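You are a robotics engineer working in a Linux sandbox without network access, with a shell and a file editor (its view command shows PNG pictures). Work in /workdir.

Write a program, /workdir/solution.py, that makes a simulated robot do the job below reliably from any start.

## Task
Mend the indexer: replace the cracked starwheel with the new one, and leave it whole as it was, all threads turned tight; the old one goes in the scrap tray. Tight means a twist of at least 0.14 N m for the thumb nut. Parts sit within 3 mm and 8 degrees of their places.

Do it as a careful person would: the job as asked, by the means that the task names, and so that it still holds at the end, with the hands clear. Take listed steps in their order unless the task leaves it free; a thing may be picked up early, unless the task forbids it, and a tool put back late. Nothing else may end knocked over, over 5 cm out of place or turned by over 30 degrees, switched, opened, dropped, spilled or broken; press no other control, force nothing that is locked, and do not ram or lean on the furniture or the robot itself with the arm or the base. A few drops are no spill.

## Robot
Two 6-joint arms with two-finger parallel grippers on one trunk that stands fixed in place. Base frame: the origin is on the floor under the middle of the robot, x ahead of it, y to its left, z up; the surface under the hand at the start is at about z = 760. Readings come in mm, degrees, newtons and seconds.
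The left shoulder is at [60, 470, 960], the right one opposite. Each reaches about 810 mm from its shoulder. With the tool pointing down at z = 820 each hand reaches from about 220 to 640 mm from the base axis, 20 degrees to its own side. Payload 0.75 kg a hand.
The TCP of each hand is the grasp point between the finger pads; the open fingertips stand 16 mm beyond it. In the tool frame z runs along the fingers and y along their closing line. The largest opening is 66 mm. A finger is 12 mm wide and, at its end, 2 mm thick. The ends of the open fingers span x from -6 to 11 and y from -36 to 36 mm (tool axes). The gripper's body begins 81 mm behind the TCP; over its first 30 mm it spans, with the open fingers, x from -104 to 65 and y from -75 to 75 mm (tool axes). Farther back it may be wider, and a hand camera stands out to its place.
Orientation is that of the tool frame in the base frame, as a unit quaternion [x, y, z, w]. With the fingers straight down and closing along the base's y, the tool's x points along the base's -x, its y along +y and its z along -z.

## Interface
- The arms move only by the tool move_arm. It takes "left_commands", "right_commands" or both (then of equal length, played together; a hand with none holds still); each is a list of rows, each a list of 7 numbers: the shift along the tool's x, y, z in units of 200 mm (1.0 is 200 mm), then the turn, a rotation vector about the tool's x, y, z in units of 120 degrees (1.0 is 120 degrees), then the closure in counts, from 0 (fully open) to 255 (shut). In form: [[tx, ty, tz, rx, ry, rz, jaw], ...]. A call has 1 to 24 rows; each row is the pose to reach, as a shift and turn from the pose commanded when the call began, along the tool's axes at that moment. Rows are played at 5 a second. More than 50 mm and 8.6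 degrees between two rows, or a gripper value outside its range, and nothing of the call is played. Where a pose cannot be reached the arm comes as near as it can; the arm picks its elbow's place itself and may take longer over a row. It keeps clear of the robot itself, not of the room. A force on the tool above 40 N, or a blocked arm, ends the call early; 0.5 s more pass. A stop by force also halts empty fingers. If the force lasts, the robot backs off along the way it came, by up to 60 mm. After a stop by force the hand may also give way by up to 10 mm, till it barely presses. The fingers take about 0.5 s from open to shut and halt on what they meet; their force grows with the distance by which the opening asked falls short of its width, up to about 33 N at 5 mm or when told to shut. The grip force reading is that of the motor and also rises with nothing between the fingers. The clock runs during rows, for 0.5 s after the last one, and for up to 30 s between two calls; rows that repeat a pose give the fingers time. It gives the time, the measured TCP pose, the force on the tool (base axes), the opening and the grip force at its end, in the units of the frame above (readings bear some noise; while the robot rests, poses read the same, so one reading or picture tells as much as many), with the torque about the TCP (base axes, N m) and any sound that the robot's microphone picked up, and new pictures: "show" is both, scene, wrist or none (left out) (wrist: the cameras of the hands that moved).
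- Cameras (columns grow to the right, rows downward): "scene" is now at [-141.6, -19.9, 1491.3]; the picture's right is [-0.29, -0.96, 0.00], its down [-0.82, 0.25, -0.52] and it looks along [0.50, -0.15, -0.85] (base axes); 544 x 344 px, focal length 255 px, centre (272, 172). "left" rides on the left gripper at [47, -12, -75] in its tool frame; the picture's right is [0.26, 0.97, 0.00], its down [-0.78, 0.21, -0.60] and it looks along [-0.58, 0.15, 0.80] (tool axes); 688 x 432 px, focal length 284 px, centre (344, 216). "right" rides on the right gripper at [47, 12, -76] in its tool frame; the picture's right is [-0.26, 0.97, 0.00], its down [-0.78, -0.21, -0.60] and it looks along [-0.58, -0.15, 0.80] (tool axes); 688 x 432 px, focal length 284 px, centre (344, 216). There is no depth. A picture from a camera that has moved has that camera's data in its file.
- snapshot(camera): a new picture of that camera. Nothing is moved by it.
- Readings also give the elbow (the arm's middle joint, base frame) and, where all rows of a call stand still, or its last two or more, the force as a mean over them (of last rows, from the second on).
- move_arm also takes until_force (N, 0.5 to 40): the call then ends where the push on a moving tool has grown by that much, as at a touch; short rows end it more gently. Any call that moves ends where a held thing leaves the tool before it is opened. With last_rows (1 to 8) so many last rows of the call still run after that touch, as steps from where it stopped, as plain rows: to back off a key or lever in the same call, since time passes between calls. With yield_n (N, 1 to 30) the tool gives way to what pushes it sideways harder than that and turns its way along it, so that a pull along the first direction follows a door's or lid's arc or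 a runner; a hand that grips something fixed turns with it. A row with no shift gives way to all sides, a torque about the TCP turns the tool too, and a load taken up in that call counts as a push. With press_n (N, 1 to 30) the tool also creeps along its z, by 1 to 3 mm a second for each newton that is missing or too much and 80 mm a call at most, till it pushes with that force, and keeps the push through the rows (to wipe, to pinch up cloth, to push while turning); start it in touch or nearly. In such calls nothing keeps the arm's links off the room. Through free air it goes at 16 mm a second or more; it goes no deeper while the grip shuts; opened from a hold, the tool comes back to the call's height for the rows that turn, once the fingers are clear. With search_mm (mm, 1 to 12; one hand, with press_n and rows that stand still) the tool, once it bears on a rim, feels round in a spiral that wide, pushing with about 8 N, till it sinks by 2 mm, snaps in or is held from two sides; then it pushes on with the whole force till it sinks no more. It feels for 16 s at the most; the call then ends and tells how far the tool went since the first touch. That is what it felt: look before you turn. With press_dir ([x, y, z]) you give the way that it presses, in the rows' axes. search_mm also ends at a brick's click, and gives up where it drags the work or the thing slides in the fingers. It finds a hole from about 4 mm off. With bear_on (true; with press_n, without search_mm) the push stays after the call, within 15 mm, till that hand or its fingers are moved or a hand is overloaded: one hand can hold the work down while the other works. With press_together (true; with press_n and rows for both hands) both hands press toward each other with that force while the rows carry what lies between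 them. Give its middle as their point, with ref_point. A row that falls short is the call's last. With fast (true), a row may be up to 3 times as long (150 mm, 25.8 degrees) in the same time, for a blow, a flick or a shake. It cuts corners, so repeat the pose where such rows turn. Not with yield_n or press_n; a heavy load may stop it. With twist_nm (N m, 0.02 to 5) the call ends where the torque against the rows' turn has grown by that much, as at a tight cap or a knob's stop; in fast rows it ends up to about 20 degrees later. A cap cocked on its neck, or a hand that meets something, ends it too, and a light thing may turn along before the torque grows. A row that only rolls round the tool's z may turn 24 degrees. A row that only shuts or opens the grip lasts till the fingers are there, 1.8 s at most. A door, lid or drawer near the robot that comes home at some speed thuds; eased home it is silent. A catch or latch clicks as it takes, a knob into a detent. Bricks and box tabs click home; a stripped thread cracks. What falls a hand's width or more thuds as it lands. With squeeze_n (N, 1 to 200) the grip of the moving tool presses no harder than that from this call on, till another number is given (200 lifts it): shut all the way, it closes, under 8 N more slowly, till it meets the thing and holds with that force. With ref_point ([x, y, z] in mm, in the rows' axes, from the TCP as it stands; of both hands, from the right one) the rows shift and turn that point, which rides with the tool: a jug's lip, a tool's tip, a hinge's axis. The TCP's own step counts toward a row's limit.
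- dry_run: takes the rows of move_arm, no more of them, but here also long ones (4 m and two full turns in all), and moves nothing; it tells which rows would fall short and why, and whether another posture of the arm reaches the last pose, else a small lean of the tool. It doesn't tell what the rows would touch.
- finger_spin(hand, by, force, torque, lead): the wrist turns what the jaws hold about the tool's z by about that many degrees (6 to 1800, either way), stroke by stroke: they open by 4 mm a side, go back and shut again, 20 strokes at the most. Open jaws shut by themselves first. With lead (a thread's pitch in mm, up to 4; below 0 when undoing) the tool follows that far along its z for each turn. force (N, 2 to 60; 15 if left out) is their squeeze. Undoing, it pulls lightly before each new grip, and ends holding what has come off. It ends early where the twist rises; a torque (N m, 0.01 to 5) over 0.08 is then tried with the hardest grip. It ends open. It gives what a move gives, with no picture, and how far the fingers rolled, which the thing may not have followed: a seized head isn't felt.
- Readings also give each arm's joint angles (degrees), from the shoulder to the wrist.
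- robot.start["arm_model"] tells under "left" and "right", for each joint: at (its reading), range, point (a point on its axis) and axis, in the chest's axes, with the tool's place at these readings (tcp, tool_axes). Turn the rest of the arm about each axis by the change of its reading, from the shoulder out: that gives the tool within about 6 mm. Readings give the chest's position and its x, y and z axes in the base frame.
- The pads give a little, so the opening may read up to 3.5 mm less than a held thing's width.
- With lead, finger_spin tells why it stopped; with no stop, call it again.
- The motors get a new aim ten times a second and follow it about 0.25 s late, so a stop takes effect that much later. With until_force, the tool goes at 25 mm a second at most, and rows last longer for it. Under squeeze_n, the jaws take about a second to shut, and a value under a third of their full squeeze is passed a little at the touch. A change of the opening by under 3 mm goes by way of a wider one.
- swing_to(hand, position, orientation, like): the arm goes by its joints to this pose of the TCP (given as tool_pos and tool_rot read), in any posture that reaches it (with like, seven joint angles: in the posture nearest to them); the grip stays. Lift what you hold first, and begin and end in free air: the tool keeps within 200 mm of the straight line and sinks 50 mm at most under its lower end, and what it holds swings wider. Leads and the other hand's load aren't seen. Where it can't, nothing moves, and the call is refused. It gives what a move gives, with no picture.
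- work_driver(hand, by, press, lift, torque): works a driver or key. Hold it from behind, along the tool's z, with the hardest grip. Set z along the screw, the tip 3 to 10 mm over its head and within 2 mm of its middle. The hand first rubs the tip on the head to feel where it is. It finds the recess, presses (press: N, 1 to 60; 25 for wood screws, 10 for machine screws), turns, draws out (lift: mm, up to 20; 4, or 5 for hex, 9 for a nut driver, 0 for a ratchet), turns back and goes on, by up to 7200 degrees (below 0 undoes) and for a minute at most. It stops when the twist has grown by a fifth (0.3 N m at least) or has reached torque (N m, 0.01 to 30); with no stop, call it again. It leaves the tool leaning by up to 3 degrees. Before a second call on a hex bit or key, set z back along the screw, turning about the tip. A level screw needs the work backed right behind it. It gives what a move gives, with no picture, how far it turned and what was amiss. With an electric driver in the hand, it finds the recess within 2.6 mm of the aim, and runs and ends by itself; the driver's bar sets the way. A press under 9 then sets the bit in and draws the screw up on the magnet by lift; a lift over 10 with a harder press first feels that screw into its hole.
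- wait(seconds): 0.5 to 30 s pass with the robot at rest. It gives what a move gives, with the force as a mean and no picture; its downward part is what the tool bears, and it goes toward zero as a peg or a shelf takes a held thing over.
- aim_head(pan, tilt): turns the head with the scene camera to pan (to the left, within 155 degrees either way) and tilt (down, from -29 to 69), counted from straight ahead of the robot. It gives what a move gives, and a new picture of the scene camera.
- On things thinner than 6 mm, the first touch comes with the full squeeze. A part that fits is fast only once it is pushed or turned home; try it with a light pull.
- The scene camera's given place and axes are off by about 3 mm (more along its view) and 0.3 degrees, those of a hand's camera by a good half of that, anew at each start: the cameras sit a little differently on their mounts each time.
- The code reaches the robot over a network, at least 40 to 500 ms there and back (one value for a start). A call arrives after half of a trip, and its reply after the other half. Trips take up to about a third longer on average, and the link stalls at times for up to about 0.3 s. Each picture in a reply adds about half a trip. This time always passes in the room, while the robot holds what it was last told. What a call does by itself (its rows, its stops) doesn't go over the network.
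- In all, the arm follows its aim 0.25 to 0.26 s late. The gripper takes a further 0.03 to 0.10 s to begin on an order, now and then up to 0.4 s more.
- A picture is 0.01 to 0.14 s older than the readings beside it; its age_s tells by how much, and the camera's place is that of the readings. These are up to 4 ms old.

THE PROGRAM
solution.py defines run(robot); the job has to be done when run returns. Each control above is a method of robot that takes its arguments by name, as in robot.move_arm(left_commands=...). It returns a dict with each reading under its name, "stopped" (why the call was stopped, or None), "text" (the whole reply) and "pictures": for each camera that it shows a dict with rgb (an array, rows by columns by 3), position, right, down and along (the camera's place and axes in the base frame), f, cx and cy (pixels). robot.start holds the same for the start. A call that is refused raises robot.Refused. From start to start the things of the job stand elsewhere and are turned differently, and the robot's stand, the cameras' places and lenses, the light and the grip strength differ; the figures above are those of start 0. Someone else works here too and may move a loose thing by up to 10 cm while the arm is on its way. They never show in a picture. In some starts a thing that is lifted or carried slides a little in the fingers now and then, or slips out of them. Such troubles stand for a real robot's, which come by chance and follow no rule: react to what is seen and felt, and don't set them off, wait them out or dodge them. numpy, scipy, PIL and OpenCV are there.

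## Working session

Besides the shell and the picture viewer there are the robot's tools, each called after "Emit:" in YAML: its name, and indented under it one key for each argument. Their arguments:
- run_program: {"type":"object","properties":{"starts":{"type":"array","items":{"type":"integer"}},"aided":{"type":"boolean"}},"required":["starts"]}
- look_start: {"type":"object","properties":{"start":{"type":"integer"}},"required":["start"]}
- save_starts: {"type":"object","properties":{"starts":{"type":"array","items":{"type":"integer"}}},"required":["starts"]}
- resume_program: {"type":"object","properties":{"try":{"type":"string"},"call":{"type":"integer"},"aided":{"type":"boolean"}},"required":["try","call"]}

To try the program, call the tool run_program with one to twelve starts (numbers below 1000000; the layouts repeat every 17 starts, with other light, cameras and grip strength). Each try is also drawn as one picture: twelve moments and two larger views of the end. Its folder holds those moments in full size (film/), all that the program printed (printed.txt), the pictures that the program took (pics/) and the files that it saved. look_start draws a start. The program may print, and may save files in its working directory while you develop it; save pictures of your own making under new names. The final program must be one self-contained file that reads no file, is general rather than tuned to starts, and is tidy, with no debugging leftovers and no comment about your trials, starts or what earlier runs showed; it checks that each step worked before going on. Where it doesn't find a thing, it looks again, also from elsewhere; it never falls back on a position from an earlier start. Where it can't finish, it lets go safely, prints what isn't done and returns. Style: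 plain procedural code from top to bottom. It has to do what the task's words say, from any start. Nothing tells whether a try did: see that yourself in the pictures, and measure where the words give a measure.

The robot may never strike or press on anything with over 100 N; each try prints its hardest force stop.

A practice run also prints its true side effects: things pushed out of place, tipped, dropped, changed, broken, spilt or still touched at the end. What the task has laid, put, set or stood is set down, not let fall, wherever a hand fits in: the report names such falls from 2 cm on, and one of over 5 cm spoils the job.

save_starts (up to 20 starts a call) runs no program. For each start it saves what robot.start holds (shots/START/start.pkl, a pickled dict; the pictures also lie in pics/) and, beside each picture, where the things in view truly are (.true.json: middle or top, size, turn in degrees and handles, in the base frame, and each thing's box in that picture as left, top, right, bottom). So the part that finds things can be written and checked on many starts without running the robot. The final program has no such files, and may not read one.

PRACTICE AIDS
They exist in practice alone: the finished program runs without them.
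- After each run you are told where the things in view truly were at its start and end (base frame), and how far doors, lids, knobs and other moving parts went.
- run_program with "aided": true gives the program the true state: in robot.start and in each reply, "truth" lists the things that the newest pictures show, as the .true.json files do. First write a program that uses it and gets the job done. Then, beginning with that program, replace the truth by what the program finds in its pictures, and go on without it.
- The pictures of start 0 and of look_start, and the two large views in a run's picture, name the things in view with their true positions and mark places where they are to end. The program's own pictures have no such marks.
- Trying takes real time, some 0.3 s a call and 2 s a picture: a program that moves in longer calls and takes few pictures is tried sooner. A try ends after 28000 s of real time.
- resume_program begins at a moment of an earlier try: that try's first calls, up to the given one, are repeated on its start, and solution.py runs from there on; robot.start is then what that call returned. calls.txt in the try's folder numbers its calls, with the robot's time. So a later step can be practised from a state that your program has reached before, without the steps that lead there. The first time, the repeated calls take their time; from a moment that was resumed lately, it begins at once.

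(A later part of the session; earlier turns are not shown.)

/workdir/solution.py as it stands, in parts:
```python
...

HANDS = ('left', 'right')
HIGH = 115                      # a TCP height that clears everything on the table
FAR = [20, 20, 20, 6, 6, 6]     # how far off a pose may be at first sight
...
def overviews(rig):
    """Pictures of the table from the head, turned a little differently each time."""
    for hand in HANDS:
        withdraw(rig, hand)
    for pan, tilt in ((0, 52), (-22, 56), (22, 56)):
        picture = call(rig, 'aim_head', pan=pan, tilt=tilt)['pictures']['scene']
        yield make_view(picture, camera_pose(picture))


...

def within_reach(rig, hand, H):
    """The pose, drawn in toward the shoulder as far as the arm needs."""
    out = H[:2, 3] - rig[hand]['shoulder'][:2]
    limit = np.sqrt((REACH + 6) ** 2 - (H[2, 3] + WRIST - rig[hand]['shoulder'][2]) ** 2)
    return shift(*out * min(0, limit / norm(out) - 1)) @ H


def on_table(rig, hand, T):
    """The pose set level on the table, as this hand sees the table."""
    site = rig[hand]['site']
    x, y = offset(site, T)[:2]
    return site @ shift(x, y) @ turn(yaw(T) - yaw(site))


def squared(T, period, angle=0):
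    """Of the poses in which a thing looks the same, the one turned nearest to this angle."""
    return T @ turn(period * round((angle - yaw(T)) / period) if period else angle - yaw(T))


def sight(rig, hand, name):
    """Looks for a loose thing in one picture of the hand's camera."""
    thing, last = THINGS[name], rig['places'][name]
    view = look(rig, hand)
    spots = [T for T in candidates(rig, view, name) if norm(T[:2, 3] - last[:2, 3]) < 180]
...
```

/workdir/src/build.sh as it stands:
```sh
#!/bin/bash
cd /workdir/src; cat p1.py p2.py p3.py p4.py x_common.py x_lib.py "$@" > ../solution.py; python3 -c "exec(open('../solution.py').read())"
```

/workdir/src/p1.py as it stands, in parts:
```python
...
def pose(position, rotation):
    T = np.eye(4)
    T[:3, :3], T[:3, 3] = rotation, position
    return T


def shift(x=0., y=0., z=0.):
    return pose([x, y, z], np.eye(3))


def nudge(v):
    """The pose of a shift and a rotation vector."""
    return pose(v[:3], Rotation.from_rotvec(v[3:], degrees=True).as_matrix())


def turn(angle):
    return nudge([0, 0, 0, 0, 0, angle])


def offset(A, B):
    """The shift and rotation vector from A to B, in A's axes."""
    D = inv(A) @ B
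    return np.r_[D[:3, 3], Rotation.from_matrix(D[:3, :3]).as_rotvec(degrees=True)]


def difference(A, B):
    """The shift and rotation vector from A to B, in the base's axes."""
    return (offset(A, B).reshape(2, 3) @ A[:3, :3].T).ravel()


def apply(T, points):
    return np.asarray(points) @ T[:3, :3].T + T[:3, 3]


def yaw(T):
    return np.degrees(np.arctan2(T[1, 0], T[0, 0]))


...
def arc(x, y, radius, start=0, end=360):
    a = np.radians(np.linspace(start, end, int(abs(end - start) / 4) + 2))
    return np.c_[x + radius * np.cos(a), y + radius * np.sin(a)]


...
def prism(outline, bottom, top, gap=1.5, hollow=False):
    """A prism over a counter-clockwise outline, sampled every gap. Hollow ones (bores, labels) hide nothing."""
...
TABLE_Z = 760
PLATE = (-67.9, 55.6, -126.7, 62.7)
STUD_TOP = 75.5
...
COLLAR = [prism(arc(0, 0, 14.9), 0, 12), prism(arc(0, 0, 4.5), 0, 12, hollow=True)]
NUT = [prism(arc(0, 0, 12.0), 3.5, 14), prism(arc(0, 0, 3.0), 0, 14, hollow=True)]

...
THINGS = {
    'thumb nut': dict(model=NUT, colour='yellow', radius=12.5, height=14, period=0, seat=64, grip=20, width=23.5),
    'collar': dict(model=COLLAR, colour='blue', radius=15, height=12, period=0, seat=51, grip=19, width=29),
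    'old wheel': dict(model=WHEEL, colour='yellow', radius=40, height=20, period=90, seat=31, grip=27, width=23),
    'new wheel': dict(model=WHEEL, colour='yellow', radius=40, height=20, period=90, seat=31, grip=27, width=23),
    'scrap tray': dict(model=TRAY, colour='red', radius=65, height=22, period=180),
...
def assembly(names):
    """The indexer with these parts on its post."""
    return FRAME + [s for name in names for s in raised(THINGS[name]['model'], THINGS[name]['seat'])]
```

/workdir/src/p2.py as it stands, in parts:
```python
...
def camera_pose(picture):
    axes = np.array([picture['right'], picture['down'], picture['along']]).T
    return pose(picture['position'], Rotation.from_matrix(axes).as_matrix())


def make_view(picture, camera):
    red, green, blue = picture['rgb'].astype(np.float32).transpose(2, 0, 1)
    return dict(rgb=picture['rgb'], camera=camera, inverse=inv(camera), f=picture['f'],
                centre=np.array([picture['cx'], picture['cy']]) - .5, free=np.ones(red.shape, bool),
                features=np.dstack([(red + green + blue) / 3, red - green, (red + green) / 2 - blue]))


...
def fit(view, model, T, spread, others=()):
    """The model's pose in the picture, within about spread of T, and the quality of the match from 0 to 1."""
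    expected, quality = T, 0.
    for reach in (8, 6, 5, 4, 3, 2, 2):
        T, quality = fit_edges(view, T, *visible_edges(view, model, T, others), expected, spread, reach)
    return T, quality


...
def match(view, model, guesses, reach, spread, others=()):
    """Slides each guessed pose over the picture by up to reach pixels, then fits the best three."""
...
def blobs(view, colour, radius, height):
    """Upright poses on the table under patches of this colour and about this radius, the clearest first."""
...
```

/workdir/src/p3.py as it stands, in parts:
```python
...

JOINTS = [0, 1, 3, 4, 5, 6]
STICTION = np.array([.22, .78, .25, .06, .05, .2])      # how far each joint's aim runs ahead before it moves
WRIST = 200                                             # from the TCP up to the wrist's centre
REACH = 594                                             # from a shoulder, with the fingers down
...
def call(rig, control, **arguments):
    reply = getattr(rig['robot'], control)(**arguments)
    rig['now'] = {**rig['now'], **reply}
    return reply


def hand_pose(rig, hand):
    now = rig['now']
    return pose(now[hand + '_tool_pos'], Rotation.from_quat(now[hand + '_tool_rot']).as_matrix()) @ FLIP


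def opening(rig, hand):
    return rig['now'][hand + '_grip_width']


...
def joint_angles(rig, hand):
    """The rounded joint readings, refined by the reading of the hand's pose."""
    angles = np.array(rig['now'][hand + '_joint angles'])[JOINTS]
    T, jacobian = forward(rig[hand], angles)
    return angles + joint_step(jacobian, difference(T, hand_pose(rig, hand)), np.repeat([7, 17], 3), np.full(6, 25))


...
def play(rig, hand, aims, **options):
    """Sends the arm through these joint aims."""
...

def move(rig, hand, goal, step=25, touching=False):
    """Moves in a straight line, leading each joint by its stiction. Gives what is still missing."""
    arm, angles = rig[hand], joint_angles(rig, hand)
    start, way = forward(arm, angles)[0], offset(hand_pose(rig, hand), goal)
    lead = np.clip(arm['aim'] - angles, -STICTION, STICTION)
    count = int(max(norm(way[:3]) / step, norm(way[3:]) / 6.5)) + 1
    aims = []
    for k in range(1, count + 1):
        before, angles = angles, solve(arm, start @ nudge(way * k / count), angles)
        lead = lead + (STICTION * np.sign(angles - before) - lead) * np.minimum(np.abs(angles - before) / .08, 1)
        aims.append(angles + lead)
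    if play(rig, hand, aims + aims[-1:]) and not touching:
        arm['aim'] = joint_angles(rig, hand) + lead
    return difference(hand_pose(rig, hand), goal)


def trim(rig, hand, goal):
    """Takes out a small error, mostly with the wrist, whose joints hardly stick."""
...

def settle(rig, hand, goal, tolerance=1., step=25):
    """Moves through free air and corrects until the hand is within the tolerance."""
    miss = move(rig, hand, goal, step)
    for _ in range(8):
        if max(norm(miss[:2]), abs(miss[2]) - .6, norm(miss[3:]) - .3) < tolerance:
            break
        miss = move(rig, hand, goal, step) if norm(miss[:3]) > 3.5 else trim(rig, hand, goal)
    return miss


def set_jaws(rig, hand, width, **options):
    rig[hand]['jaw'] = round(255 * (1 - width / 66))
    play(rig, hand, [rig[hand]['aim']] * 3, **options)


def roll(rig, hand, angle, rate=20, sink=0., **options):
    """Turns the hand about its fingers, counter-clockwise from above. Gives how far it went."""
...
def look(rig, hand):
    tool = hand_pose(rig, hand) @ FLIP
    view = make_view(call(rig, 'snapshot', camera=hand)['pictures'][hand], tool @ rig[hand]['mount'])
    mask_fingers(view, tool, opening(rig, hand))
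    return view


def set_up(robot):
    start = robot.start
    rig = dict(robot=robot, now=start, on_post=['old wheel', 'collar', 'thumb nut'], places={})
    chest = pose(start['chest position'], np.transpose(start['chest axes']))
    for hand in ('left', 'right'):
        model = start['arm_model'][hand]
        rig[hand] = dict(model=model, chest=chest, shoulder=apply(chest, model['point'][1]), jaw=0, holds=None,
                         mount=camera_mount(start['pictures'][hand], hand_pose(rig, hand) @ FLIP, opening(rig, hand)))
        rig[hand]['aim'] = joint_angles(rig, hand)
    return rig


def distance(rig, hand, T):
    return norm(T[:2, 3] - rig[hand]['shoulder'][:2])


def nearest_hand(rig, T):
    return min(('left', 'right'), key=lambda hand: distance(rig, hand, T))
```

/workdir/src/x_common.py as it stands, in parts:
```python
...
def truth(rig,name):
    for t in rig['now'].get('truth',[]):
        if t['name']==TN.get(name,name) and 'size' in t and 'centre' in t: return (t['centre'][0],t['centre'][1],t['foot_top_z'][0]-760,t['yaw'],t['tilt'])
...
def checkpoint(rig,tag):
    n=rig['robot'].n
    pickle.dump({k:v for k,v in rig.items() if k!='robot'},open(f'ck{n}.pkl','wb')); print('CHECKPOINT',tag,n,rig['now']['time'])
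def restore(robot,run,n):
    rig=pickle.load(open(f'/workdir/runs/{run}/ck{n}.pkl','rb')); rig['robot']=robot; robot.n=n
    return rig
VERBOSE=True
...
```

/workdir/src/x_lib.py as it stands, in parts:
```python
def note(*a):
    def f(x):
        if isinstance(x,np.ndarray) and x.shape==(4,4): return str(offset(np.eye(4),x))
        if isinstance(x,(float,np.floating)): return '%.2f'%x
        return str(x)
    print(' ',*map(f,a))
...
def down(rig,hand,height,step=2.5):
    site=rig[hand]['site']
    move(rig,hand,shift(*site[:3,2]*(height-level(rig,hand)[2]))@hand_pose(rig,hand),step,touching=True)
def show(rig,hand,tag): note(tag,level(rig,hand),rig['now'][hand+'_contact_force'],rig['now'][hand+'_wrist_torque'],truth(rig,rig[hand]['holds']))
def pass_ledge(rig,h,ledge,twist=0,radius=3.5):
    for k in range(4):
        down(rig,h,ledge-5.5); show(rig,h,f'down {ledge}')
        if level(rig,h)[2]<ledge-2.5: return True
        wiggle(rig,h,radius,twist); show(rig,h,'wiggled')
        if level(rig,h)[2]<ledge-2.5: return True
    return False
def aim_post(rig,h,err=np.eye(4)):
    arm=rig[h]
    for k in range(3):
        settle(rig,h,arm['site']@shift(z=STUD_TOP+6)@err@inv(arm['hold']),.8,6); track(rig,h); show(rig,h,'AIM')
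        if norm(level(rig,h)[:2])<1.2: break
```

View /workdir/pics/a.png

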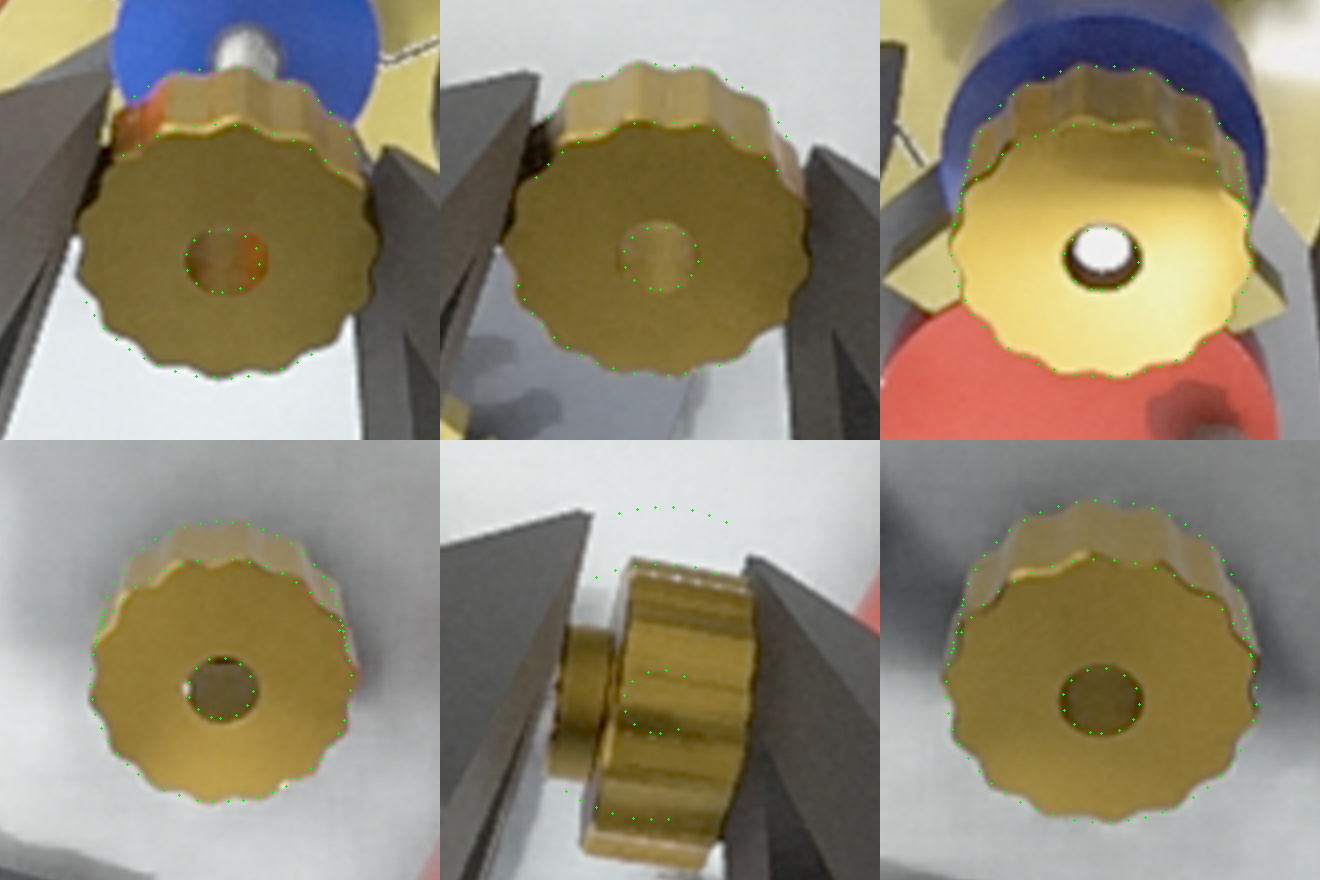

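```bash
cd /workdir/src
python3 - <<'E'
s=open('p1.py').read()
s=s.replace("prism(arc(0, 0, 3.0), 0, 14, hollow=True)","prism(arc(0, 0, 3.2), 0, 14, hollow=True)")
s=s.replace('''def yaw(T):''','''def apart(A, B):
    return norm(A[:2, 3] - B[:2, 3])


def yaw(T):''')
open('p1.py','w').write(s)
s=open('p3.py').read()
s=s.replace('''    if play(rig, hand, aims + aims[-1:]) and not touching:
        arm['aim'] = joint_angles(rig, hand) + lead
    return difference(hand_pose(rig, hand), goal)
''','''    if play(rig, hand, aims + aims[-1:]) and not touching and not blocked(rig, hand, goal):
        arm['aim'] = joint_angles(rig, hand) + lead
    return difference(hand_pose(rig, hand), goal)
''')
s=s.replace('''def move(rig''','''def blocked(rig, hand, goal):
    """Whether something holds the hand up, above its goal."""
    return hand_pose(rig, hand)[2, 3] > goal[2, 3] + 1.5 and rig['now'][hand + '_contact_force'][2] > 5.5


def move(rig''')
a=s.index("def settle"); b=s.index("def set_jaws")
s=s[:a]+'''def settle(rig, hand, goal, tolerance=1., step=25):
    """Moves through free air and corrects until the hand is within the tolerance, or nearly. False if it is not."""
    for attempt in range(9):
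        miss = difference(hand_pose(rig, hand), goal)
        error = max(norm(miss[:2]), abs(miss[2]) - .6, norm(miss[3:]) - .3)
        if error < tolerance + .1 * attempt or attempt and blocked(rig, hand, goal):
            break
        if error > 3:
            move(rig, hand, goal, step)
        else:
            trim(rig, hand, goal)
    return error < tolerance + 2


'''+s[b:]
s=s.replace('''    return norm(T[:2, 3] - rig[hand]['shoulder'][:2])''','''    return apart(rig[hand]['shoulder'], T)''')
s=s.replace("shoulder=apply(chest, model['point'][1])","shoulder=chest @ shift(*model['point'][1])")
s=s.replace("min(('left', 'right'), key","min(HANDS, key").replace("for hand in ('left', 'right'):","for hand in HANDS:").replace("JOINTS = [0","HANDS = ('left', 'right')\nJOINTS = [0")
s+='''def within_reach(rig, hand, H):
    """The pose, drawn in toward the shoulder as far as the arm needs."""
    out = H[:3, 3] - rig[hand]['shoulder'][:3, 3]
    limit = np.sqrt((REACH + 6) ** 2 - (out[2] + WRIST) ** 2)
    return shift(*out[:2] * min(0, limit / norm(out[:2]) - 1)) @ H


def fly(rig, hand, goal):
    """Moves the empty hand to a pose up high, clear of all that is on the table."""
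    H = hand_pose(rig, hand)
    if H[2, 3] < TABLE_Z + 100 and apart(H, goal) > 15:
        move(rig, hand, within_reach(rig, hand, shift(z=TABLE_Z + 112 - H[2, 3]) @ H), 15)
    move(rig, hand, within_reach(rig, hand, goal))


def withdraw(rig, hand):
    x, y = rig[hand]['shoulder'][:2, 3]
    rest = shift(x + 170, .72 * y, TABLE_Z + 220)
    if norm(offset(hand_pose(rig, hand), rest)) > 30:
        fly(rig, hand, rest)


'''
open('p3.py','w').write(s)
E
cat > p4.py <<'E'
# ---------------------------------------------------------------- finding things
# rig['site'] and rig['places'] are rough poses in the base frame; rig[hand]['site'] is the indexer as a hand sees it.

def as_seen(rig, hand, T):
    """A rough pose as this hand sees it: shifted and leaning as the indexer is."""
    seen, site = rig[hand]['site'], rig['site']
    return pose(T[:3, 3] + seen[:3, 3] - site[:3, 3], seen[:3, :3] @ site[:3, :3].T @ T[:3, :3])


def remember(rig, hand, name, T):
    x, y = T[:2, 3] - rig[hand]['site'][:2, 3] + rig['site'][:2, 3]
    rig['places'][name] = shift(x, y, TABLE_Z) @ turn(yaw(T) - yaw(rig[hand]['site']) + yaw(rig['site']))


def facing(T, angle, period=0):
    """Of the poses in which a thing looks the same, the one turned nearest to this angle."""
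    return T @ turn(period * round((angle - yaw(T)) / period) if period else angle - yaw(T))


def turns(name):
    return range(0, THINGS[name]['period'] or 1, 6)


def overviews(rig):
    """Pictures of the table from the head, turned differently each time."""
    for hand in HANDS:
        withdraw(rig, hand)
    for pan, tilt in ((0, 52), (-22, 56), (22, 56)):
        picture = call(rig, 'aim_head', pan=pan, tilt=tilt)['pictures']['scene']
        yield make_view(picture, camera_pose(picture))


def survey_indexer(rig):
    """Finds the indexer by its red driver. Gives the picture that showed it."""
    for view in overviews(rig):
        found = [match(view, assembly(rig['on_post']), [T @ turn(a) @ shift(y=56) for a in (-8, 0, 8)], 4,
                       [10, 10, 1, .3, .3, 5]) for T in blobs(view, 'red', 28, 38)[:5]]
        T, quality = max(found, key=lambda f: f[1], default=(None, 0))
        note('survey indexer', quality, T)
        if quality > .72:
            rig['site'] = shift(*T[:2, 3], TABLE_Z) @ turn(yaw(T))
            return view
    raise RuntimeError('the indexer is nowhere to be seen')


def plate_gap(rig, T):
    """How far a place is from the indexer's plate; below zero on it."""
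    x, y = offset(rig['site'], T)[:2]
    return max(PLATE[0] - x, x - PLATE[1], PLATE[2] - y, y - PLATE[3])


def may_be(rig, name, T):
    """Whether a loose thing can lie there: in reach, off the leaflet, and not where another thing is."""
    x, y = offset(rig['site'], T)[:2]
    if distance(rig, nearest_hand(rig, T), T) > REACH + 20 or x < -215 or x > -15 and y > 85:
        return False
    if name == 'scrap tray':
        return plate_gap(rig, T) > 30
    places = {**rig['places'], **dict.fromkeys(rig['on_post'], rig['site'])}
    return all(apart(T, U) > .7 * (THINGS[name]['radius'] + THINGS[other]['radius']) for other, U in places.items()
               if other != name and THINGS[other]['colour'] == THINGS[name]['colour'])


def candidates(rig, view, name):
    """Patches of a thing's colour and size where it may be, near where it was if that is known."""
    thing, last = THINGS[name], rig['places'].get(name)
    return [T for T in blobs(view, thing['colour'], thing['radius'], thing['height'] / 2)
            if may_be(rig, name, T) and (last is None or apart(T, last) < 220)]


def survey(rig, name, views):
    """Finds a loose thing roughly, from the head."""
    for view in views:
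        for T in candidates(rig, view, name)[:1]:
            guesses = [T @ turn(a) for a in turns(name)]
            T = match(view, THINGS[name]['model'], guesses, 4, [5, 5, 1, .3, .3, 5])[0]
            rig['places'][name] = shift(*T[:2, 3], TABLE_Z) @ turn(yaw(T))
            note('survey', name, T, truth(rig, name))
            return True
    return False


def held(rig, hand):
    arm = rig[hand]
    return [(THINGS[arm['holds']]['model'], hand_pose(rig, hand) @ arm['hold'])] if arm['holds'] else []


def sight_indexer(rig, hand):
    """Measures the indexer for this hand, looking from several sides if need be."""
    for x, y in ((-45, 0), (-90, -40), (-30, 20)):
        fly(rig, hand, rig['site'] @ shift(x, y, 150))
        guesses = [shift(z=z) @ rig['site'] @ turn(a) for a in (-4, 0, 4) for z in (-12, 0, 12)]
        T, quality = match(look(rig, hand), assembly(rig['on_post']), guesses, 44, [20, 20, 20, 6, 6, 6])
        note('indexer', hand, quality, T)
        if quality > .62:
            rig[hand]['site'] = T
            return
    raise RuntimeError(f'the {hand} hand cannot make out the indexer')


def sight(rig, hand, name):
    """The pose of a loose thing in one picture of the hand's camera, or None."""
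    thing, view = THINGS[name], look(rig, hand)
    spread = [10, 10, 12, 4, 4, 6] if 'wheel' in name else [10, 10, 4, .7, .7, 6 if thing['period'] else .01]
    for spot in candidates(rig, view, name)[:3] + [rig['places'][name]]:
        heights = (0, 18.6, 38.8) if plate_gap(rig, spot) < 8 else (0,)
        guesses = [as_seen(rig, hand, spot) @ shift(z=z) @ turn(a) for z in heights for a in turns(name)]
        T, quality = match(view, thing['model'], guesses, 20 + int(thing['radius'] / 2), spread, held(rig, hand))
        note('sight', name, quality, T, truth(rig, name))
        if quality > .66 and may_be(rig, name, T):
            remember(rig, hand, name, T)
            return T
    return None


def locate(rig, hand, name):
    """Looks for a loose part where it was last seen, then round about, then from the head."""
    for x, y in ((-25, 0), (-70, 60), (-70, -60)):
        fly(rig, hand, facing(as_seen(rig, hand, shift(x, y, 135) @ rig['places'][name]), 0))
        T = sight(rig, hand, name)
        if T is not None:
            return T
    survey(rig, name, overviews(rig))
    return None


def track(rig, hand):
    """Measures the held part and the indexer anew, from close up."""
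    arm, view = rig[hand], look(rig, hand)
    if arm['holds']:
        thing, H = THINGS[arm['holds']], hand_pose(rig, hand)
        spread = [3, 1, 3, 1, 4, 4 if thing['period'] else .01]
        T, quality = fit(view, thing['model'], H @ arm['hold'], spread)
        if quality < .7:
            guesses = [H @ arm['hold'] @ nudge([0, 0, z, 0, pitch, 0]) @ turn((a + 45) % 90 - 45)
                       for z in (0, -4) for pitch in (-8, 0, 8) for a in turns(arm['holds'])]
            U, better = match(view, thing['model'], guesses, 12, spread)
            T, quality = (U, better) if better > quality + .08 else (T, quality)
        note('held', quality, inv(H) @ T)
        if quality > .4:
            arm['hold'] = inv(H) @ T
    T, quality = fit(view, assembly(rig['on_post']), arm['site'], [4, 4, 4, 1.5, 1.5, 1.5], held(rig, hand))
    note('site', quality, inv(arm['site']) @ T)
    if quality > .5:
        arm['site'] = T
    return view


def sight_on_post(rig, hand, name):
    """The pose of a part that sits on the post, above the others, or None."""
    thing, arm = THINGS[name], rig[hand]
    if not arm['holds'] and norm(offset(arm['site'] @ shift(z=100), hand_pose(rig, hand))[:3]) > 25:
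        fly(rig, hand, arm['site'] @ shift(-10, 0, 112))
    view = track(rig, hand)
    below = [(assembly([other for other in rig['on_post'] if other != name]), arm['site'])]
    heights = [thing['seat']] + [z for z in (38.8, 63.5, 70) if z > thing['seat'] + 3]
    guesses = [arm['site'] @ shift(z=z) @ turn(a) for z in heights for a in turns(name)]
    T, quality = match(view, thing['model'], guesses, 0, [.5, .5, 3, .5, .5, 4 if thing['period'] else .01], below)
    note('on post', name, quality, inv(arm['site']) @ T, truth(rig, name))
    return facing(T, yaw(arm['site']), thing['period']) if quality > .5 else None


# ---------------------------------------------------------------- handling parts

def holding(rig, hand):
    arm = rig[hand]
    if arm['holds'] and abs(opening(rig, hand) - THINGS[arm['holds']]['width']) > 3:
        arm['holds'] = None
    return arm['holds'] is not None


def part_pose(rig, hand):
    return hand_pose(rig, hand) @ rig[hand]['hold']


def let_go(rig, hand):
    set_jaws(rig, hand, max(opening(rig, hand), 24) + 15)
    rig[hand]['holds'] = None
    move(rig, hand, within_reach(rig, hand, hand_pose(rig, hand) @ shift(z=35)), 8)


def grasp(rig, hand, name, T):
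    """Lowers the open fingers round a part and shuts them. Backs off unless they have it."""
    if settle(rig, hand, T @ shift(z=THINGS[name]['grip']), 1, 5):
        set_jaws(rig, hand, 0)
        hold = inv(hand_pose(rig, hand)) @ T
        hold[1, 3] = 0
        rig[hand].update(holds=name, hold=hold)
        note('grasp', name, opening(rig, hand), hold)
    if not holding(rig, hand):
        let_go(rig, hand)
    return holding(rig, hand)


def room(rig, name, T):
    """How far a place on the table is from the other things."""
    gaps = [np.abs(offset(U, T)[:2]).max() - 62.5 if other == 'scrap tray' else apart(T, U) - THINGS[other]['radius']
            for other, U in rig['places'].items() if other != name]
    return min(abs(gap) for gap in gaps + [plate_gap(rig, T)])


def grip_turn(rig, name, T):
    """The part's pose, turned to where the fingers have room."""
    if THINGS[name]['period']:
        return facing(T, -30, THINGS[name]['period'])
    centre, span = facing(rig['places'][name], 0), THINGS[name]['radius'] + 11
    return facing(T, max((0, -30, -60, -90, 25), key=lambda a: min(
        12, *(room(rig, name, centre @ turn(a) @ shift(y=y)) for y in (-span, span)))))


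def pick(rig, hand, name, T):
    """Closes in on a loose part, making sure that it is still there, and takes it."""
    thing, T = THINGS[name], grip_turn(rig, name, T)
    set_jaws(rig, hand, thing['width'] + 18)
    for height, tolerance in ((50, 5), (17, 2)):
        settle(rig, hand, within_reach(rig, hand, T @ shift(z=thing['grip'] + height)), tolerance, 15)
        spread = [5, 5, 5, 2, 2, 3] if thing['period'] else [5, 5, 2, .5, .5, .01]
        T, quality = match(look(rig, hand), thing['model'], [T], 12, spread)
        note('closer', name, quality, T)
        if quality < .5:
            return False
    return grasp(rig, hand, name, T)


def carry(rig, hand, T, height):
    """Takes the held part to this height over T, no higher on the way than it has to be."""
    arm, start = rig[hand], part_pose(rig, hand)
    way = apply(inv(arm['site']), np.linspace(start[:3, 3], T[:3, 3], 40))
    by_post = (np.hypot(way[:, 0], way[:, 1] + 30) < THINGS[arm['holds']]['radius'] + 75).any()
    level = max(height, STUD_TOP + 14 if by_post else 42)
    lift = max(0, arm['site'][2, 3] + level - start[2, 3])
    for goal, step in ((start @ shift(z=lift), 6), (T @ shift(z=level), 20), (T @ shift(z=height), 12)):
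        if norm(offset(part_pose(rig, hand), goal)) > 5:
            move(rig, hand, goal @ inv(arm['hold']), step)
        remember(rig, hand, arm['holds'], part_pose(rig, hand))
        if not holding(rig, hand):
            return False
    return True


def set_down(rig, hand, T):
    """Lowers the held part onto T until the surface bears it, and lets go."""
    name = rig[hand]['holds']
    if not carry(rig, hand, T, 14):
        return False
    for depth in range(0, 30, 4):
        goal = T @ shift(z=-depth) @ inv(rig[hand]['hold'])
        move(rig, hand, goal, 3, touching=True)
        if blocked(rig, hand, goal) or not holding(rig, hand):
            break
    remember(rig, hand, name, part_pose(rig, hand))
    let_go(rig, hand)
    note('put', name, depth, rig['places'][name], truth(rig, name))
    return True


def free_spot(rig, name, hands):
    """A clear place in front of the indexer that these hands reach; for one hand, well to its side."""
    radius = THINGS[name]['radius']
    wish = np.mean([rig[hand]['shoulder'][1, 3] for hand in hands]) / 4

    def cost(T):
        too_far = max(distance(rig, hand, T) for hand in hands) - REACH + 15
        too_near = radius + 28 - min(room(rig, name, T @ shift(x=x)) for x in (0, -12))
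        return 50 * max(0, too_far) + 20 * max(0, too_near) + abs(T[1, 3] - wish) + .2 * apart(rig['site'], T)

    return min((rig['site'] @ shift(x, y) for x in np.arange(radius - 180, -85 - radius, 5) for y in range(-250, 251, 5)),
               key=cost)


E
cat > x3.py <<'E'
def main(robot):
    global VERBOSE
    rig=restore(robot,'012_start0',286); VERBOSE=False; h='left'; arm=rig[h]
    for k in HANDS: rig[k]['shoulder']=shift(*rig[k]['shoulder'])
    rig['site']=shift(410,12,760); rig['places']={'thumb nut':shift(307,79,760),'collar':shift(305,33,760),'old wheel':shift(331,175,760),'scrap tray':shift(321,171,760)}
    for name in('collar','thumb nut'):
        assert pick(rig,h,name,locate(rig,h,name))
        carry(rig,h,arm['site'],STUD_TOP+12); track(rig,h); aim_post(rig,h)
        if name=='thumb nut': checkpoint(rig,'nut over')
        pass_ledge(rig,h,75.5)
        if name=='collar':
            pass_ledge(rig,h,63.5); down(rig,h,47); show(rig,h,'seat')
            let_go(rig,h); sight_on_post(rig,h,name); rig['on_post'].append(name); del rig['places'][name]
    down(rig,h,66); show(rig,h,'on stud')
    note(roll(rig,h,-100,10)); show(rig,h,'rolled')
    for k in range(1,24):
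        set_jaws(rig,h,38); roll(rig,h,120)
        settle(rig,h,arm['site']@shift(z=max(64,69.7-k/3)+20)@turn(20),1.,5)
        set_jaws(rig,h,0)
        if k<3: move(rig,h,hand_pose(rig,h)@shift(z=-3),touching=True)
        if k==14: checkpoint(rig,'near tight')
        a=roll(rig,h,-120,20 if k<14 else 5,twist_nm=.3); note(k,a,rig['now'][h+'_wrist_torque'],truth(rig,'thumb nut'))
        if a>-110: break
    checkpoint(rig,'stopped')
E
./build.sh x3.py
```

```text
(no output)
```

Emit:
resume_program:
  try: "012_start0"
  call: 286
  aided: true

```text
start 0: the program ran to its end; ended at 630 s after 164 calls; force stops 0; side effects: geneva nut is still touched; picture: runs/013_start0/film.png
truly, at the start (base frame, mm): new starwheel middle [362.0, -214.0, 770.0], turned 16.0 degrees; thrust collar middle [410.0, 12.0, 817.0], turned -90.0 degrees; thumb nut middle [410.0, 12.0, 831.0], turned -90.0 degrees; cracked starwheel middle [410.0, 12.0, 801.0], turned -90.0 degrees; scrap tray top [320.0, 170.0, 764.0], turned -90.0 degrees; driver disc middle [412.0, -45.0, 794.0], turned to 0.0 degrees (shut 0.0, open 360.0); scrap tray middle [320.0, 170.0, 771.0], turned -90.0 degrees; indexer leaflet middle [501.0, 325.0, 893.0], turned -90.0 degrees
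truly, at the end (base frame, mm): new starwheel middle [410.0, 12.0, 801.0], turned 0.0 degrees; thrust collar middle [410.0, 12.0, 817.0], turned -64.0 degrees; thumb nut middle [410.0, 12.0, 831.0], turned -47.0 degrees; cracked starwheel middle [331.0, 175.0, 774.0], turned -89.0 degrees; scrap tray top [321.0, 171.0, 764.0], turned -90.0 degrees; driver disc middle [412.0, -45.0, 794.0], turned to -0.5 degrees (shut 0.0, open 360.0); scrap tray middle [321.0, 171.0, 771.0], turned -90.0 degrees; indexer leaflet middle [501.0, 325.0, 893.0], turned -90.0 degrees; model railcar middle [823.0, 32.0, 802.0], turned -93.0 degrees; rail car board middle [816.0, -99.0, 783.0], turned -90.0 degrees; model carrier middle [671.0, 352.0, 805.0], turned -91.0 degrees; model tram middle [818.0, -134.0, 798.0], turned -93.0 degrees
truly, parts that move: driver disc turns from 0 (shut) to 360 (open) degrees: 0 at the start, -0.5 to 0 on the way, -0.5 at the end
 62.0, -64.0, 1)
  seat [-0.5 -2.  49.9 -0.5  0.6  0.1] [0.1, -0.8, 6.6] [0.17, 0.14, -0.07] (410.0, 12.0, 51.0, -64.0, 1)
  site 0.71 [ 0.1 -0.  -0.  -0.1 -0.1  0.2]
  on post collar 0.84 [ 0.2 -0.5 50.4  0.1  0.   0. ] (410.0, 12.0, 51.0, -64.0, 0)
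  sight thumb nut 0.92 [314.6  82.7 755.8   2.2  -1.4  -2.8] (307.0, 79.0, 0.0, -104.0, 0)
  closer thumb nut 0.80 [310.5  80.2 755.8   2.7  -0.2 -60. ]
  closer thumb nut 0.79 [310.   78.9 756.4   2.7  -0.2 -60. ]
  grasp thumb nut 23.40 [ -0.2   0.  -19.9   0.    0.1  -0.2]
  held 0.70 [  0.    0.1 -19.2   0.    0.5  -0.2]
  site 0.76 [-0.4  0.5  0.2  0.2  0.1 -0. ]
  held 0.78 [ -0.4   0.3 -18.4  -0.    0.4  -0.2]
  site 0.81 [ 0.1 -0.5  0.  -0.  -0.1 -0.1]
  AIM [-1.1  0.  83.1 -0.1 -0.3  0.2] [5.4, -5.3, -1.3] [-0.06, -0.03, -0.08] (409.0, 12.0, 84.0, -47.0, 1)
CHECKPOINT nut over 333 456.5
  down 75.5 [-0.5 -0.3 71.8 -0.1 -0.4  0.2] [1.7, -2.3, 1.3] [0.01, 0.04, -0.02] (409.0, 12.0, 73.0, -47.0, 1)
  on stud [-0.  -0.3 68.8 -0.1 -0.4  0.2] [1.1, 0.3, 5.0] [0.08, 0.12, 0.01] (410.0, 12.0, 70.0, -47.0, 0)
  -99.05
  rolled [ -0.2  -1.1  68.3   0.5  -0.6 -98.9] [-0.3, -0.7, 6.6] [-0.17, 0.19, 0.13] (410.0, 12.0, 69.0, -145.0, 0)
  1 -119.77 [-0.12, -0.15, 0.08] (410.0, 12.0, 69.0, 95.0, 0)
  2 -119.57 [0.02, 0.29, 0.09] (410.0, 12.0, 69.0, -25.0, 0)
  3 -119.32 [0.13, 0.19, 0.14] (410.0, 12.0, 68.0, -144.0, 0)
  4 -119.20 [-0.13, -0.01, 0.09] (410.0, 12.0, 68.0, 96.0, 0)
  5 -118.94 [0.08, 0.29, 0.13] (410.0, 12.0, 68.0, -23.0, 0)
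  6 -119.00 [-0.28, 0.01, 0.07] (410.0, 12.0, 67.0, -143.0, 0)
  7 -118.94 [-0.01, 0.08, 0.12] (410.0, 12.0, 67.0, 96.0, 0)
  8 -119.09 [0.09, 0.27, 0.08] (410.0, 12.0, 67.0, -24.0, 0)
  9 -118.90 [-0.03, 0.27, 0.1] (410.0, 12.0, 66.0, -143.0, 0)
  10 -119.48 [-0.01, 0.23, 0.1] (410.0, 12.0, 66.0, 96.0, 0)
  11 -118.98 [-0.02, 0.18, 0.1] (410.0, 12.0, 66.0, -23.0, 0)
  12 -119.57 [-0.1, 0.05, 0.08] (410.0, 12.0, 65.0, -143.0, 0)
  13 -119.31 [-0.17, 0.0, 0.08] (410.0, 12.0, 65.0, 96.0, 0)
CHECKPOINT near tight 419 576.0
  14 -119.28 [-0.01, 0.35, 0.12] (410.0, 12.0, 65.0, -24.0, 0)
  15 -119.72 [-0.01, 0.09, 0.13] (410.0, 12.0, 64.0, -144.0, 0)
  16 -119.40 [-0.06, 0.14, 0.13] (410.0, 12.0, 64.0, 97.0, 0)
  17 -119.56 [-0.06, -0.01, 0.14] (410.0, 12.0, 64.0, -23.0, 0)
      STOP 450 stopped in row 6 (left hand): the torque grew by the amount asked; the commanded pose is now the measured one
  18 -26.21 [0.06, 0.04, -0.19] (410.0, 12.0, 64.0, -47.0, 0)
CHECKPOINT stopped 450 630.4
```

```bash
cd /workdir; head -16 runs/013_start0/printed.txt | cut -c1-170; python3 - <<'E'
import pickle
st,L=pickle.load(open('runs/013_start0/log.pkl','rb'))
print(L[-2][2]['text'][:330]); print(L[-1][2]['text'][:600]); print([k for k in L[-1][2]])
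E
cd src; cat > x4.py <<'E'
def main(robot):
    global VERBOSE
    rig=restore(robot,'013_start0',450); VERBOSE=False; h='left'; arm=rig[h]
    def tell(tag):
        r=call(rig,'wait',seconds=.5); note(tag,yaw(hand_pose(rig,h)),hand_pose(rig,h)[:3,3],r[h+'_wrist_torque'],r[h+'_contact_force'],opening(rig,h),truth(rig,'thumb nut'),r['text'].split('time')[0])
    tell('after stop')
    for k in range(8):
        roll(rig,h,-1); tell('step 1')
    for k in range(8):
        roll(rig,h,-4,2); tell('step 4')
E
./build.sh x4.py
```

```text
  sight collar 0.93 [312.   36.3 757.2   2.1  -1.5  -2.9] (305.0, 33.0, 0.0, -90.0, 0)
  closer collar 0.89 [308.3  35.1 757.4   2.5  -1.  -30. ]
  closer collar 0.90 [307.2  33.6 757.8   2.6  -1.1 -30. ]
  grasp collar 28.60 [ -0.2   0.  -18.4   0.1   0.    0.2]
  held 0.91 [ -0.5   0.2 -18.4   0.1   1.5   0.2]
  site 0.77 [-0.   0.9 -0.  -0.   0.3  0. ]
  held 0.93 [ -0.5   0.2 -18.3   0.    1.6   0.2]
  site 0.80 [ 0.2 -0.8  0.   0.2 -0.2 -0.3]
  AIM [ 0.4  1.7 80.5 -0.2 -0.1  0.4] [8.3, -12.7, -0.8] [0.01, 0.04, 0.07] (410.0, 14.0, 81.0, -64.0, 1)
  held 0.89 [ -0.5   0.2 -18.3   0.    1.7   0.2]
  site 0.80 [ 0.1  0.3  0.1 -0.   0.   0.1]
  AIM [ 0.7  0.1 82.6 -0.6  0.   0.2] [0.5, -0.6, -0.2] [0.08, -0.01, 0.01] (411.0, 12.0, 83.0, -64.0, 1)
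  down 75.5 [ 1.3 -1.9 74.  -0.8 -0.2  0.1] [-1.6, 1.1, 4.5] [0.02, 0.07, 0.01] (411.0, 11.0, 74.0, -64.0, 2)
  wiggled [ 0.3  0.8 66.2 -0.3  0.3  0.2] [-4.3, 5.7, -0.6] [-0.02, 0.03, -0.05] (411.0, 13.0, 67.0, -64.0, 1)
  down 63.5 [ 0.  -1.1 61.  -0.6  0.4  0.1] [-1.6, 1.8, 3.2] [0.11, 0.03, 0.02] (411.0, 12.0, 62.0, -64.0, 1)
  seat [-0.5 -2.  49.9 -0.5  0.6  0.1] [0.1, -0.8, 6.6] [0.17, 0.14, -0.07] (410.0, 12.0, 51.0, -64.0, 1)
time: 627.4
left_tool_pos: [411.3, 12.0, 842.5]
left_tool_rot: [-0.151, 0.988, 0.018, 0.016]
left_contact_force: [-4.7, 5.6, 0.3]
left_mean force: [-3.25, 3.81, 0.09]
left_wrist_torque: [0.07, -0.03, 0.03]
left_grip_width: 23.4
left_gripper_force: 33.2
left_joint angles: [53.4, 56.3, 0.0, 40.5, -2.6, 84.3, 70.9]
left_elbow: [229
time: 630.4
left_tool_pos: [410.9, 11.8, 842.2]
left_tool_rot: [0.077, 0.997, 0.021, 0.01]
left_contact_force: [1.2, -0.5, 0.2]
left_wrist_torque: [0.06, 0.04, -0.19]
left_grip_width: 23.4
left_gripper_force: 32.7
left_joint angles: [53.4, 56.3, 0.0, 40.4, -2.5, 84.3, 44.9]
left_elbow: [228.2, 243.0, 1077.1]
right_tool_pos: [227.5, -339.8, 983.4]
right_tool_rot: [0.0, 1.0, 0.009, 0.005]
right_contact_force: [-0.1, -0.5, -0.9]
right_wrist_torque: [-0.02, 0.01, 0.0]
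right_grip_width: 38.7
right_gripper_force: 0.1
right_joint angles: [37.4, -26.9, 0.0, 130.7, 0.6, 75.3, 37.2]
right_elbow: [-5.9, 
['stopped', 'text', 'time', 'left_tool_pos', 'left_tool_rot', 'left_contact_force', 'left_wrist_torque', 'left_grip_width', 'left_gripper_force', 'left_joint angles', 'left_elbow', 'right_tool_pos', 'right_tool_rot', 'right_contact_force', 'right_wrist_torque', 'right_grip_width', 'right_gripper_force', 'right_joint angles', 'right_elbow', "left joints allow a turn about the tool's z of", 'chest position', 'chest axes', 'head pan, tilt', 'stopped in row 6 (left hand)', 'truth', 'pictures']
```

Emit:
resume_program:
  try: "013_start0"
  call: 450
  aided: true

```text
start 0: the program ran to its end; ended at 663 s after 33 calls; force stops 0; side effects: geneva nut is still touched; picture: runs/014_start0/film.png
truly, at the start (base frame, mm): new starwheel middle [362.0, -214.0, 770.0], turned 16.0 degrees; thrust collar middle [410.0, 12.0, 817.0], turned -90.0 degrees; thumb nut middle [410.0, 12.0, 831.0], turned -90.0 degrees; cracked starwheel middle [410.0, 12.0, 801.0], turned -90.0 degrees; scrap tray top [320.0, 170.0, 764.0], turned -90.0 degrees; driver disc middle [412.0, -45.0, 794.0], turned to 0.0 degrees (shut 0.0, open 360.0); scrap tray middle [320.0, 170.0, 771.0], turned -90.0 degrees; indexer leaflet middle [501.0, 325.0, 893.0], turned -90.0 degrees
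truly, at the end (base frame, mm): new starwheel middle [410.0, 12.0, 801.0], turned 0.0 degrees; thrust collar middle [410.0, 12.0, 817.0], turned -64.0 degrees; cracked starwheel middle [331.0, 175.0, 774.0], turned -89.0 degrees; scrap tray top [321.0, 171.0, 764.0], turned -90.0 degrees; driver disc middle [412.0, -45.0, 794.0], turned to -0.5 degrees (shut 0.0, open 360.0); scrap tray middle [321.0, 171.0, 771.0], turned -90.0 degrees; indexer leaflet middle [501.0, 325.0, 893.0], turned -90.0 degrees; model railcar middle [823.0, 32.0, 802.0], turned -93.0 degrees; rail car board middle [816.0, -99.0, 783.0], turned -90.0 degrees; model tram middle [818.0, -134.0, 798.0], turned -93.0 degrees
truly, parts that move: driver disc turns from 0 (shut) to 360 (open) degrees: 0 at the start, -0.5 to 0 on the way, -0.5 at the end
  after stop -8.74 [410.8  11.7 842.1] [0.07, 0.01, -0.11] [-0.5, -1.4, 0.0] 23.40 (410.0, 12.0, 64.0, -48.0, 0) 
  step 1 -8.85 [410.8  11.7 842.1] [0.12, 0.03, 0.13] [1.9, -3.1, 0.0] 23.40 (410.0, 12.0, 64.0, -48.0, 0) 
  step 1 -9.43 [411.   11.7 842.1] [0.2, -0.04, 0.42] [2.6, -4.5, 1.9] 23.40 (410.0, 12.0, 64.0, -48.0, 0) 
  step 1 -10.35 [411.1  11.7 842.1] [0.13, 0.01, 0.49] [3.4, -6.5, 1.2] 23.40 (410.0, 12.0, 64.0, -48.0, 0) 
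  step 1 -11.16 [411.1  11.7 842.1] [-0.16, -0.03, 0.46] [-7.3, 8.9, -0.6] 23.40 (410.0, 12.0, 64.0, -48.0, 0) 
  step 1 -12.19 [411.2  11.7 842.1] [0.21, 0.0, 0.45] [3.5, -5.3, 1.3] 23.70 (410.0, 12.0, 64.0, -48.0, 0) 
  step 1 -13.23 [411.1  11.7 842.2] [-0.21, -0.03, 0.43] [-6.8, 8.1, -0.4] 23.70 (410.0, 12.0, 64.0, -48.0, 0) 
  step 1 -14.27 [411.3  11.6 842.1] [0.17, -0.05, 0.41] [2.8, -4.5, 0.5] 23.70 (410.0, 12.0, 64.0, -48.0, 0) 
  step 1 -15.30 [411.1  11.6 842.2] [-0.18, -0.06, 0.37] [-7.6, 9.0, -1.9] 23.70 (410.0, 12.0, 64.0, -48.0, 0) 
  step 4 -19.48 [411.   11.6 842.2] [-0.2, -0.03, 0.37] [-5.5, 6.3, -1.0] 23.90 (410.0, 12.0, 64.0, -48.0, 0) 
  step 4 -23.44 [411.3  11.5 842.1] [-0.22, 0.0, 0.27] [-6.1, 7.3, -0.3] 23.90 (410.0, 12.0, 64.0, -48.0, 0) 
  step 4 -27.55 [411.2  11.5 842.1] [-0.2, 0.0, 0.23] [-2.7, 1.8, -0.1] 23.70 (410.0, 12.0, 64.0, -48.0, 0) 
  step 4 -31.68 [411.   11.5 842.1] [-0.23, 0.01, 0.17] [-3.7, 4.7, 0.5] 23.40 (410.0, 12.0, 64.0, -48.0, 0) 
  step 4 -35.52 [411.   11.5 842.1] [-0.18, -0.09, 0.21] [-6.8, 8.0, -0.2] 23.10 (410.0, 12.0, 64.0, -48.0, 0) 
  step 4 -39.14 [410.5  11.8 842. ] [0.14, 0.02, 0.5] [5.9, -9.8, 3.4] 23.40 (410.0, 12.0, 64.0, -48.0, 0) 
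  step 4 -43.05 [409.9  12.4 842.2] [-0.17, 0.03, 0.41] [-7.6, 10.0, -0.5] 23.40 (410.0, 12.0, 64.0, -48.0, 0) 
  step 4 -47.15 [409.5  12.9 842.1] [-0.01, 0.02, 0.5] [-1.9, 1.3, 2.3] 23.70 (410.0, 12.0, 64.0, -48.0, 0)
```

```bash
cd /workdir && cat build.sh && wc -l src/*.py && cat src/p1.py src/p2.py
```

```text
cat: build.sh: No such file or directory
```

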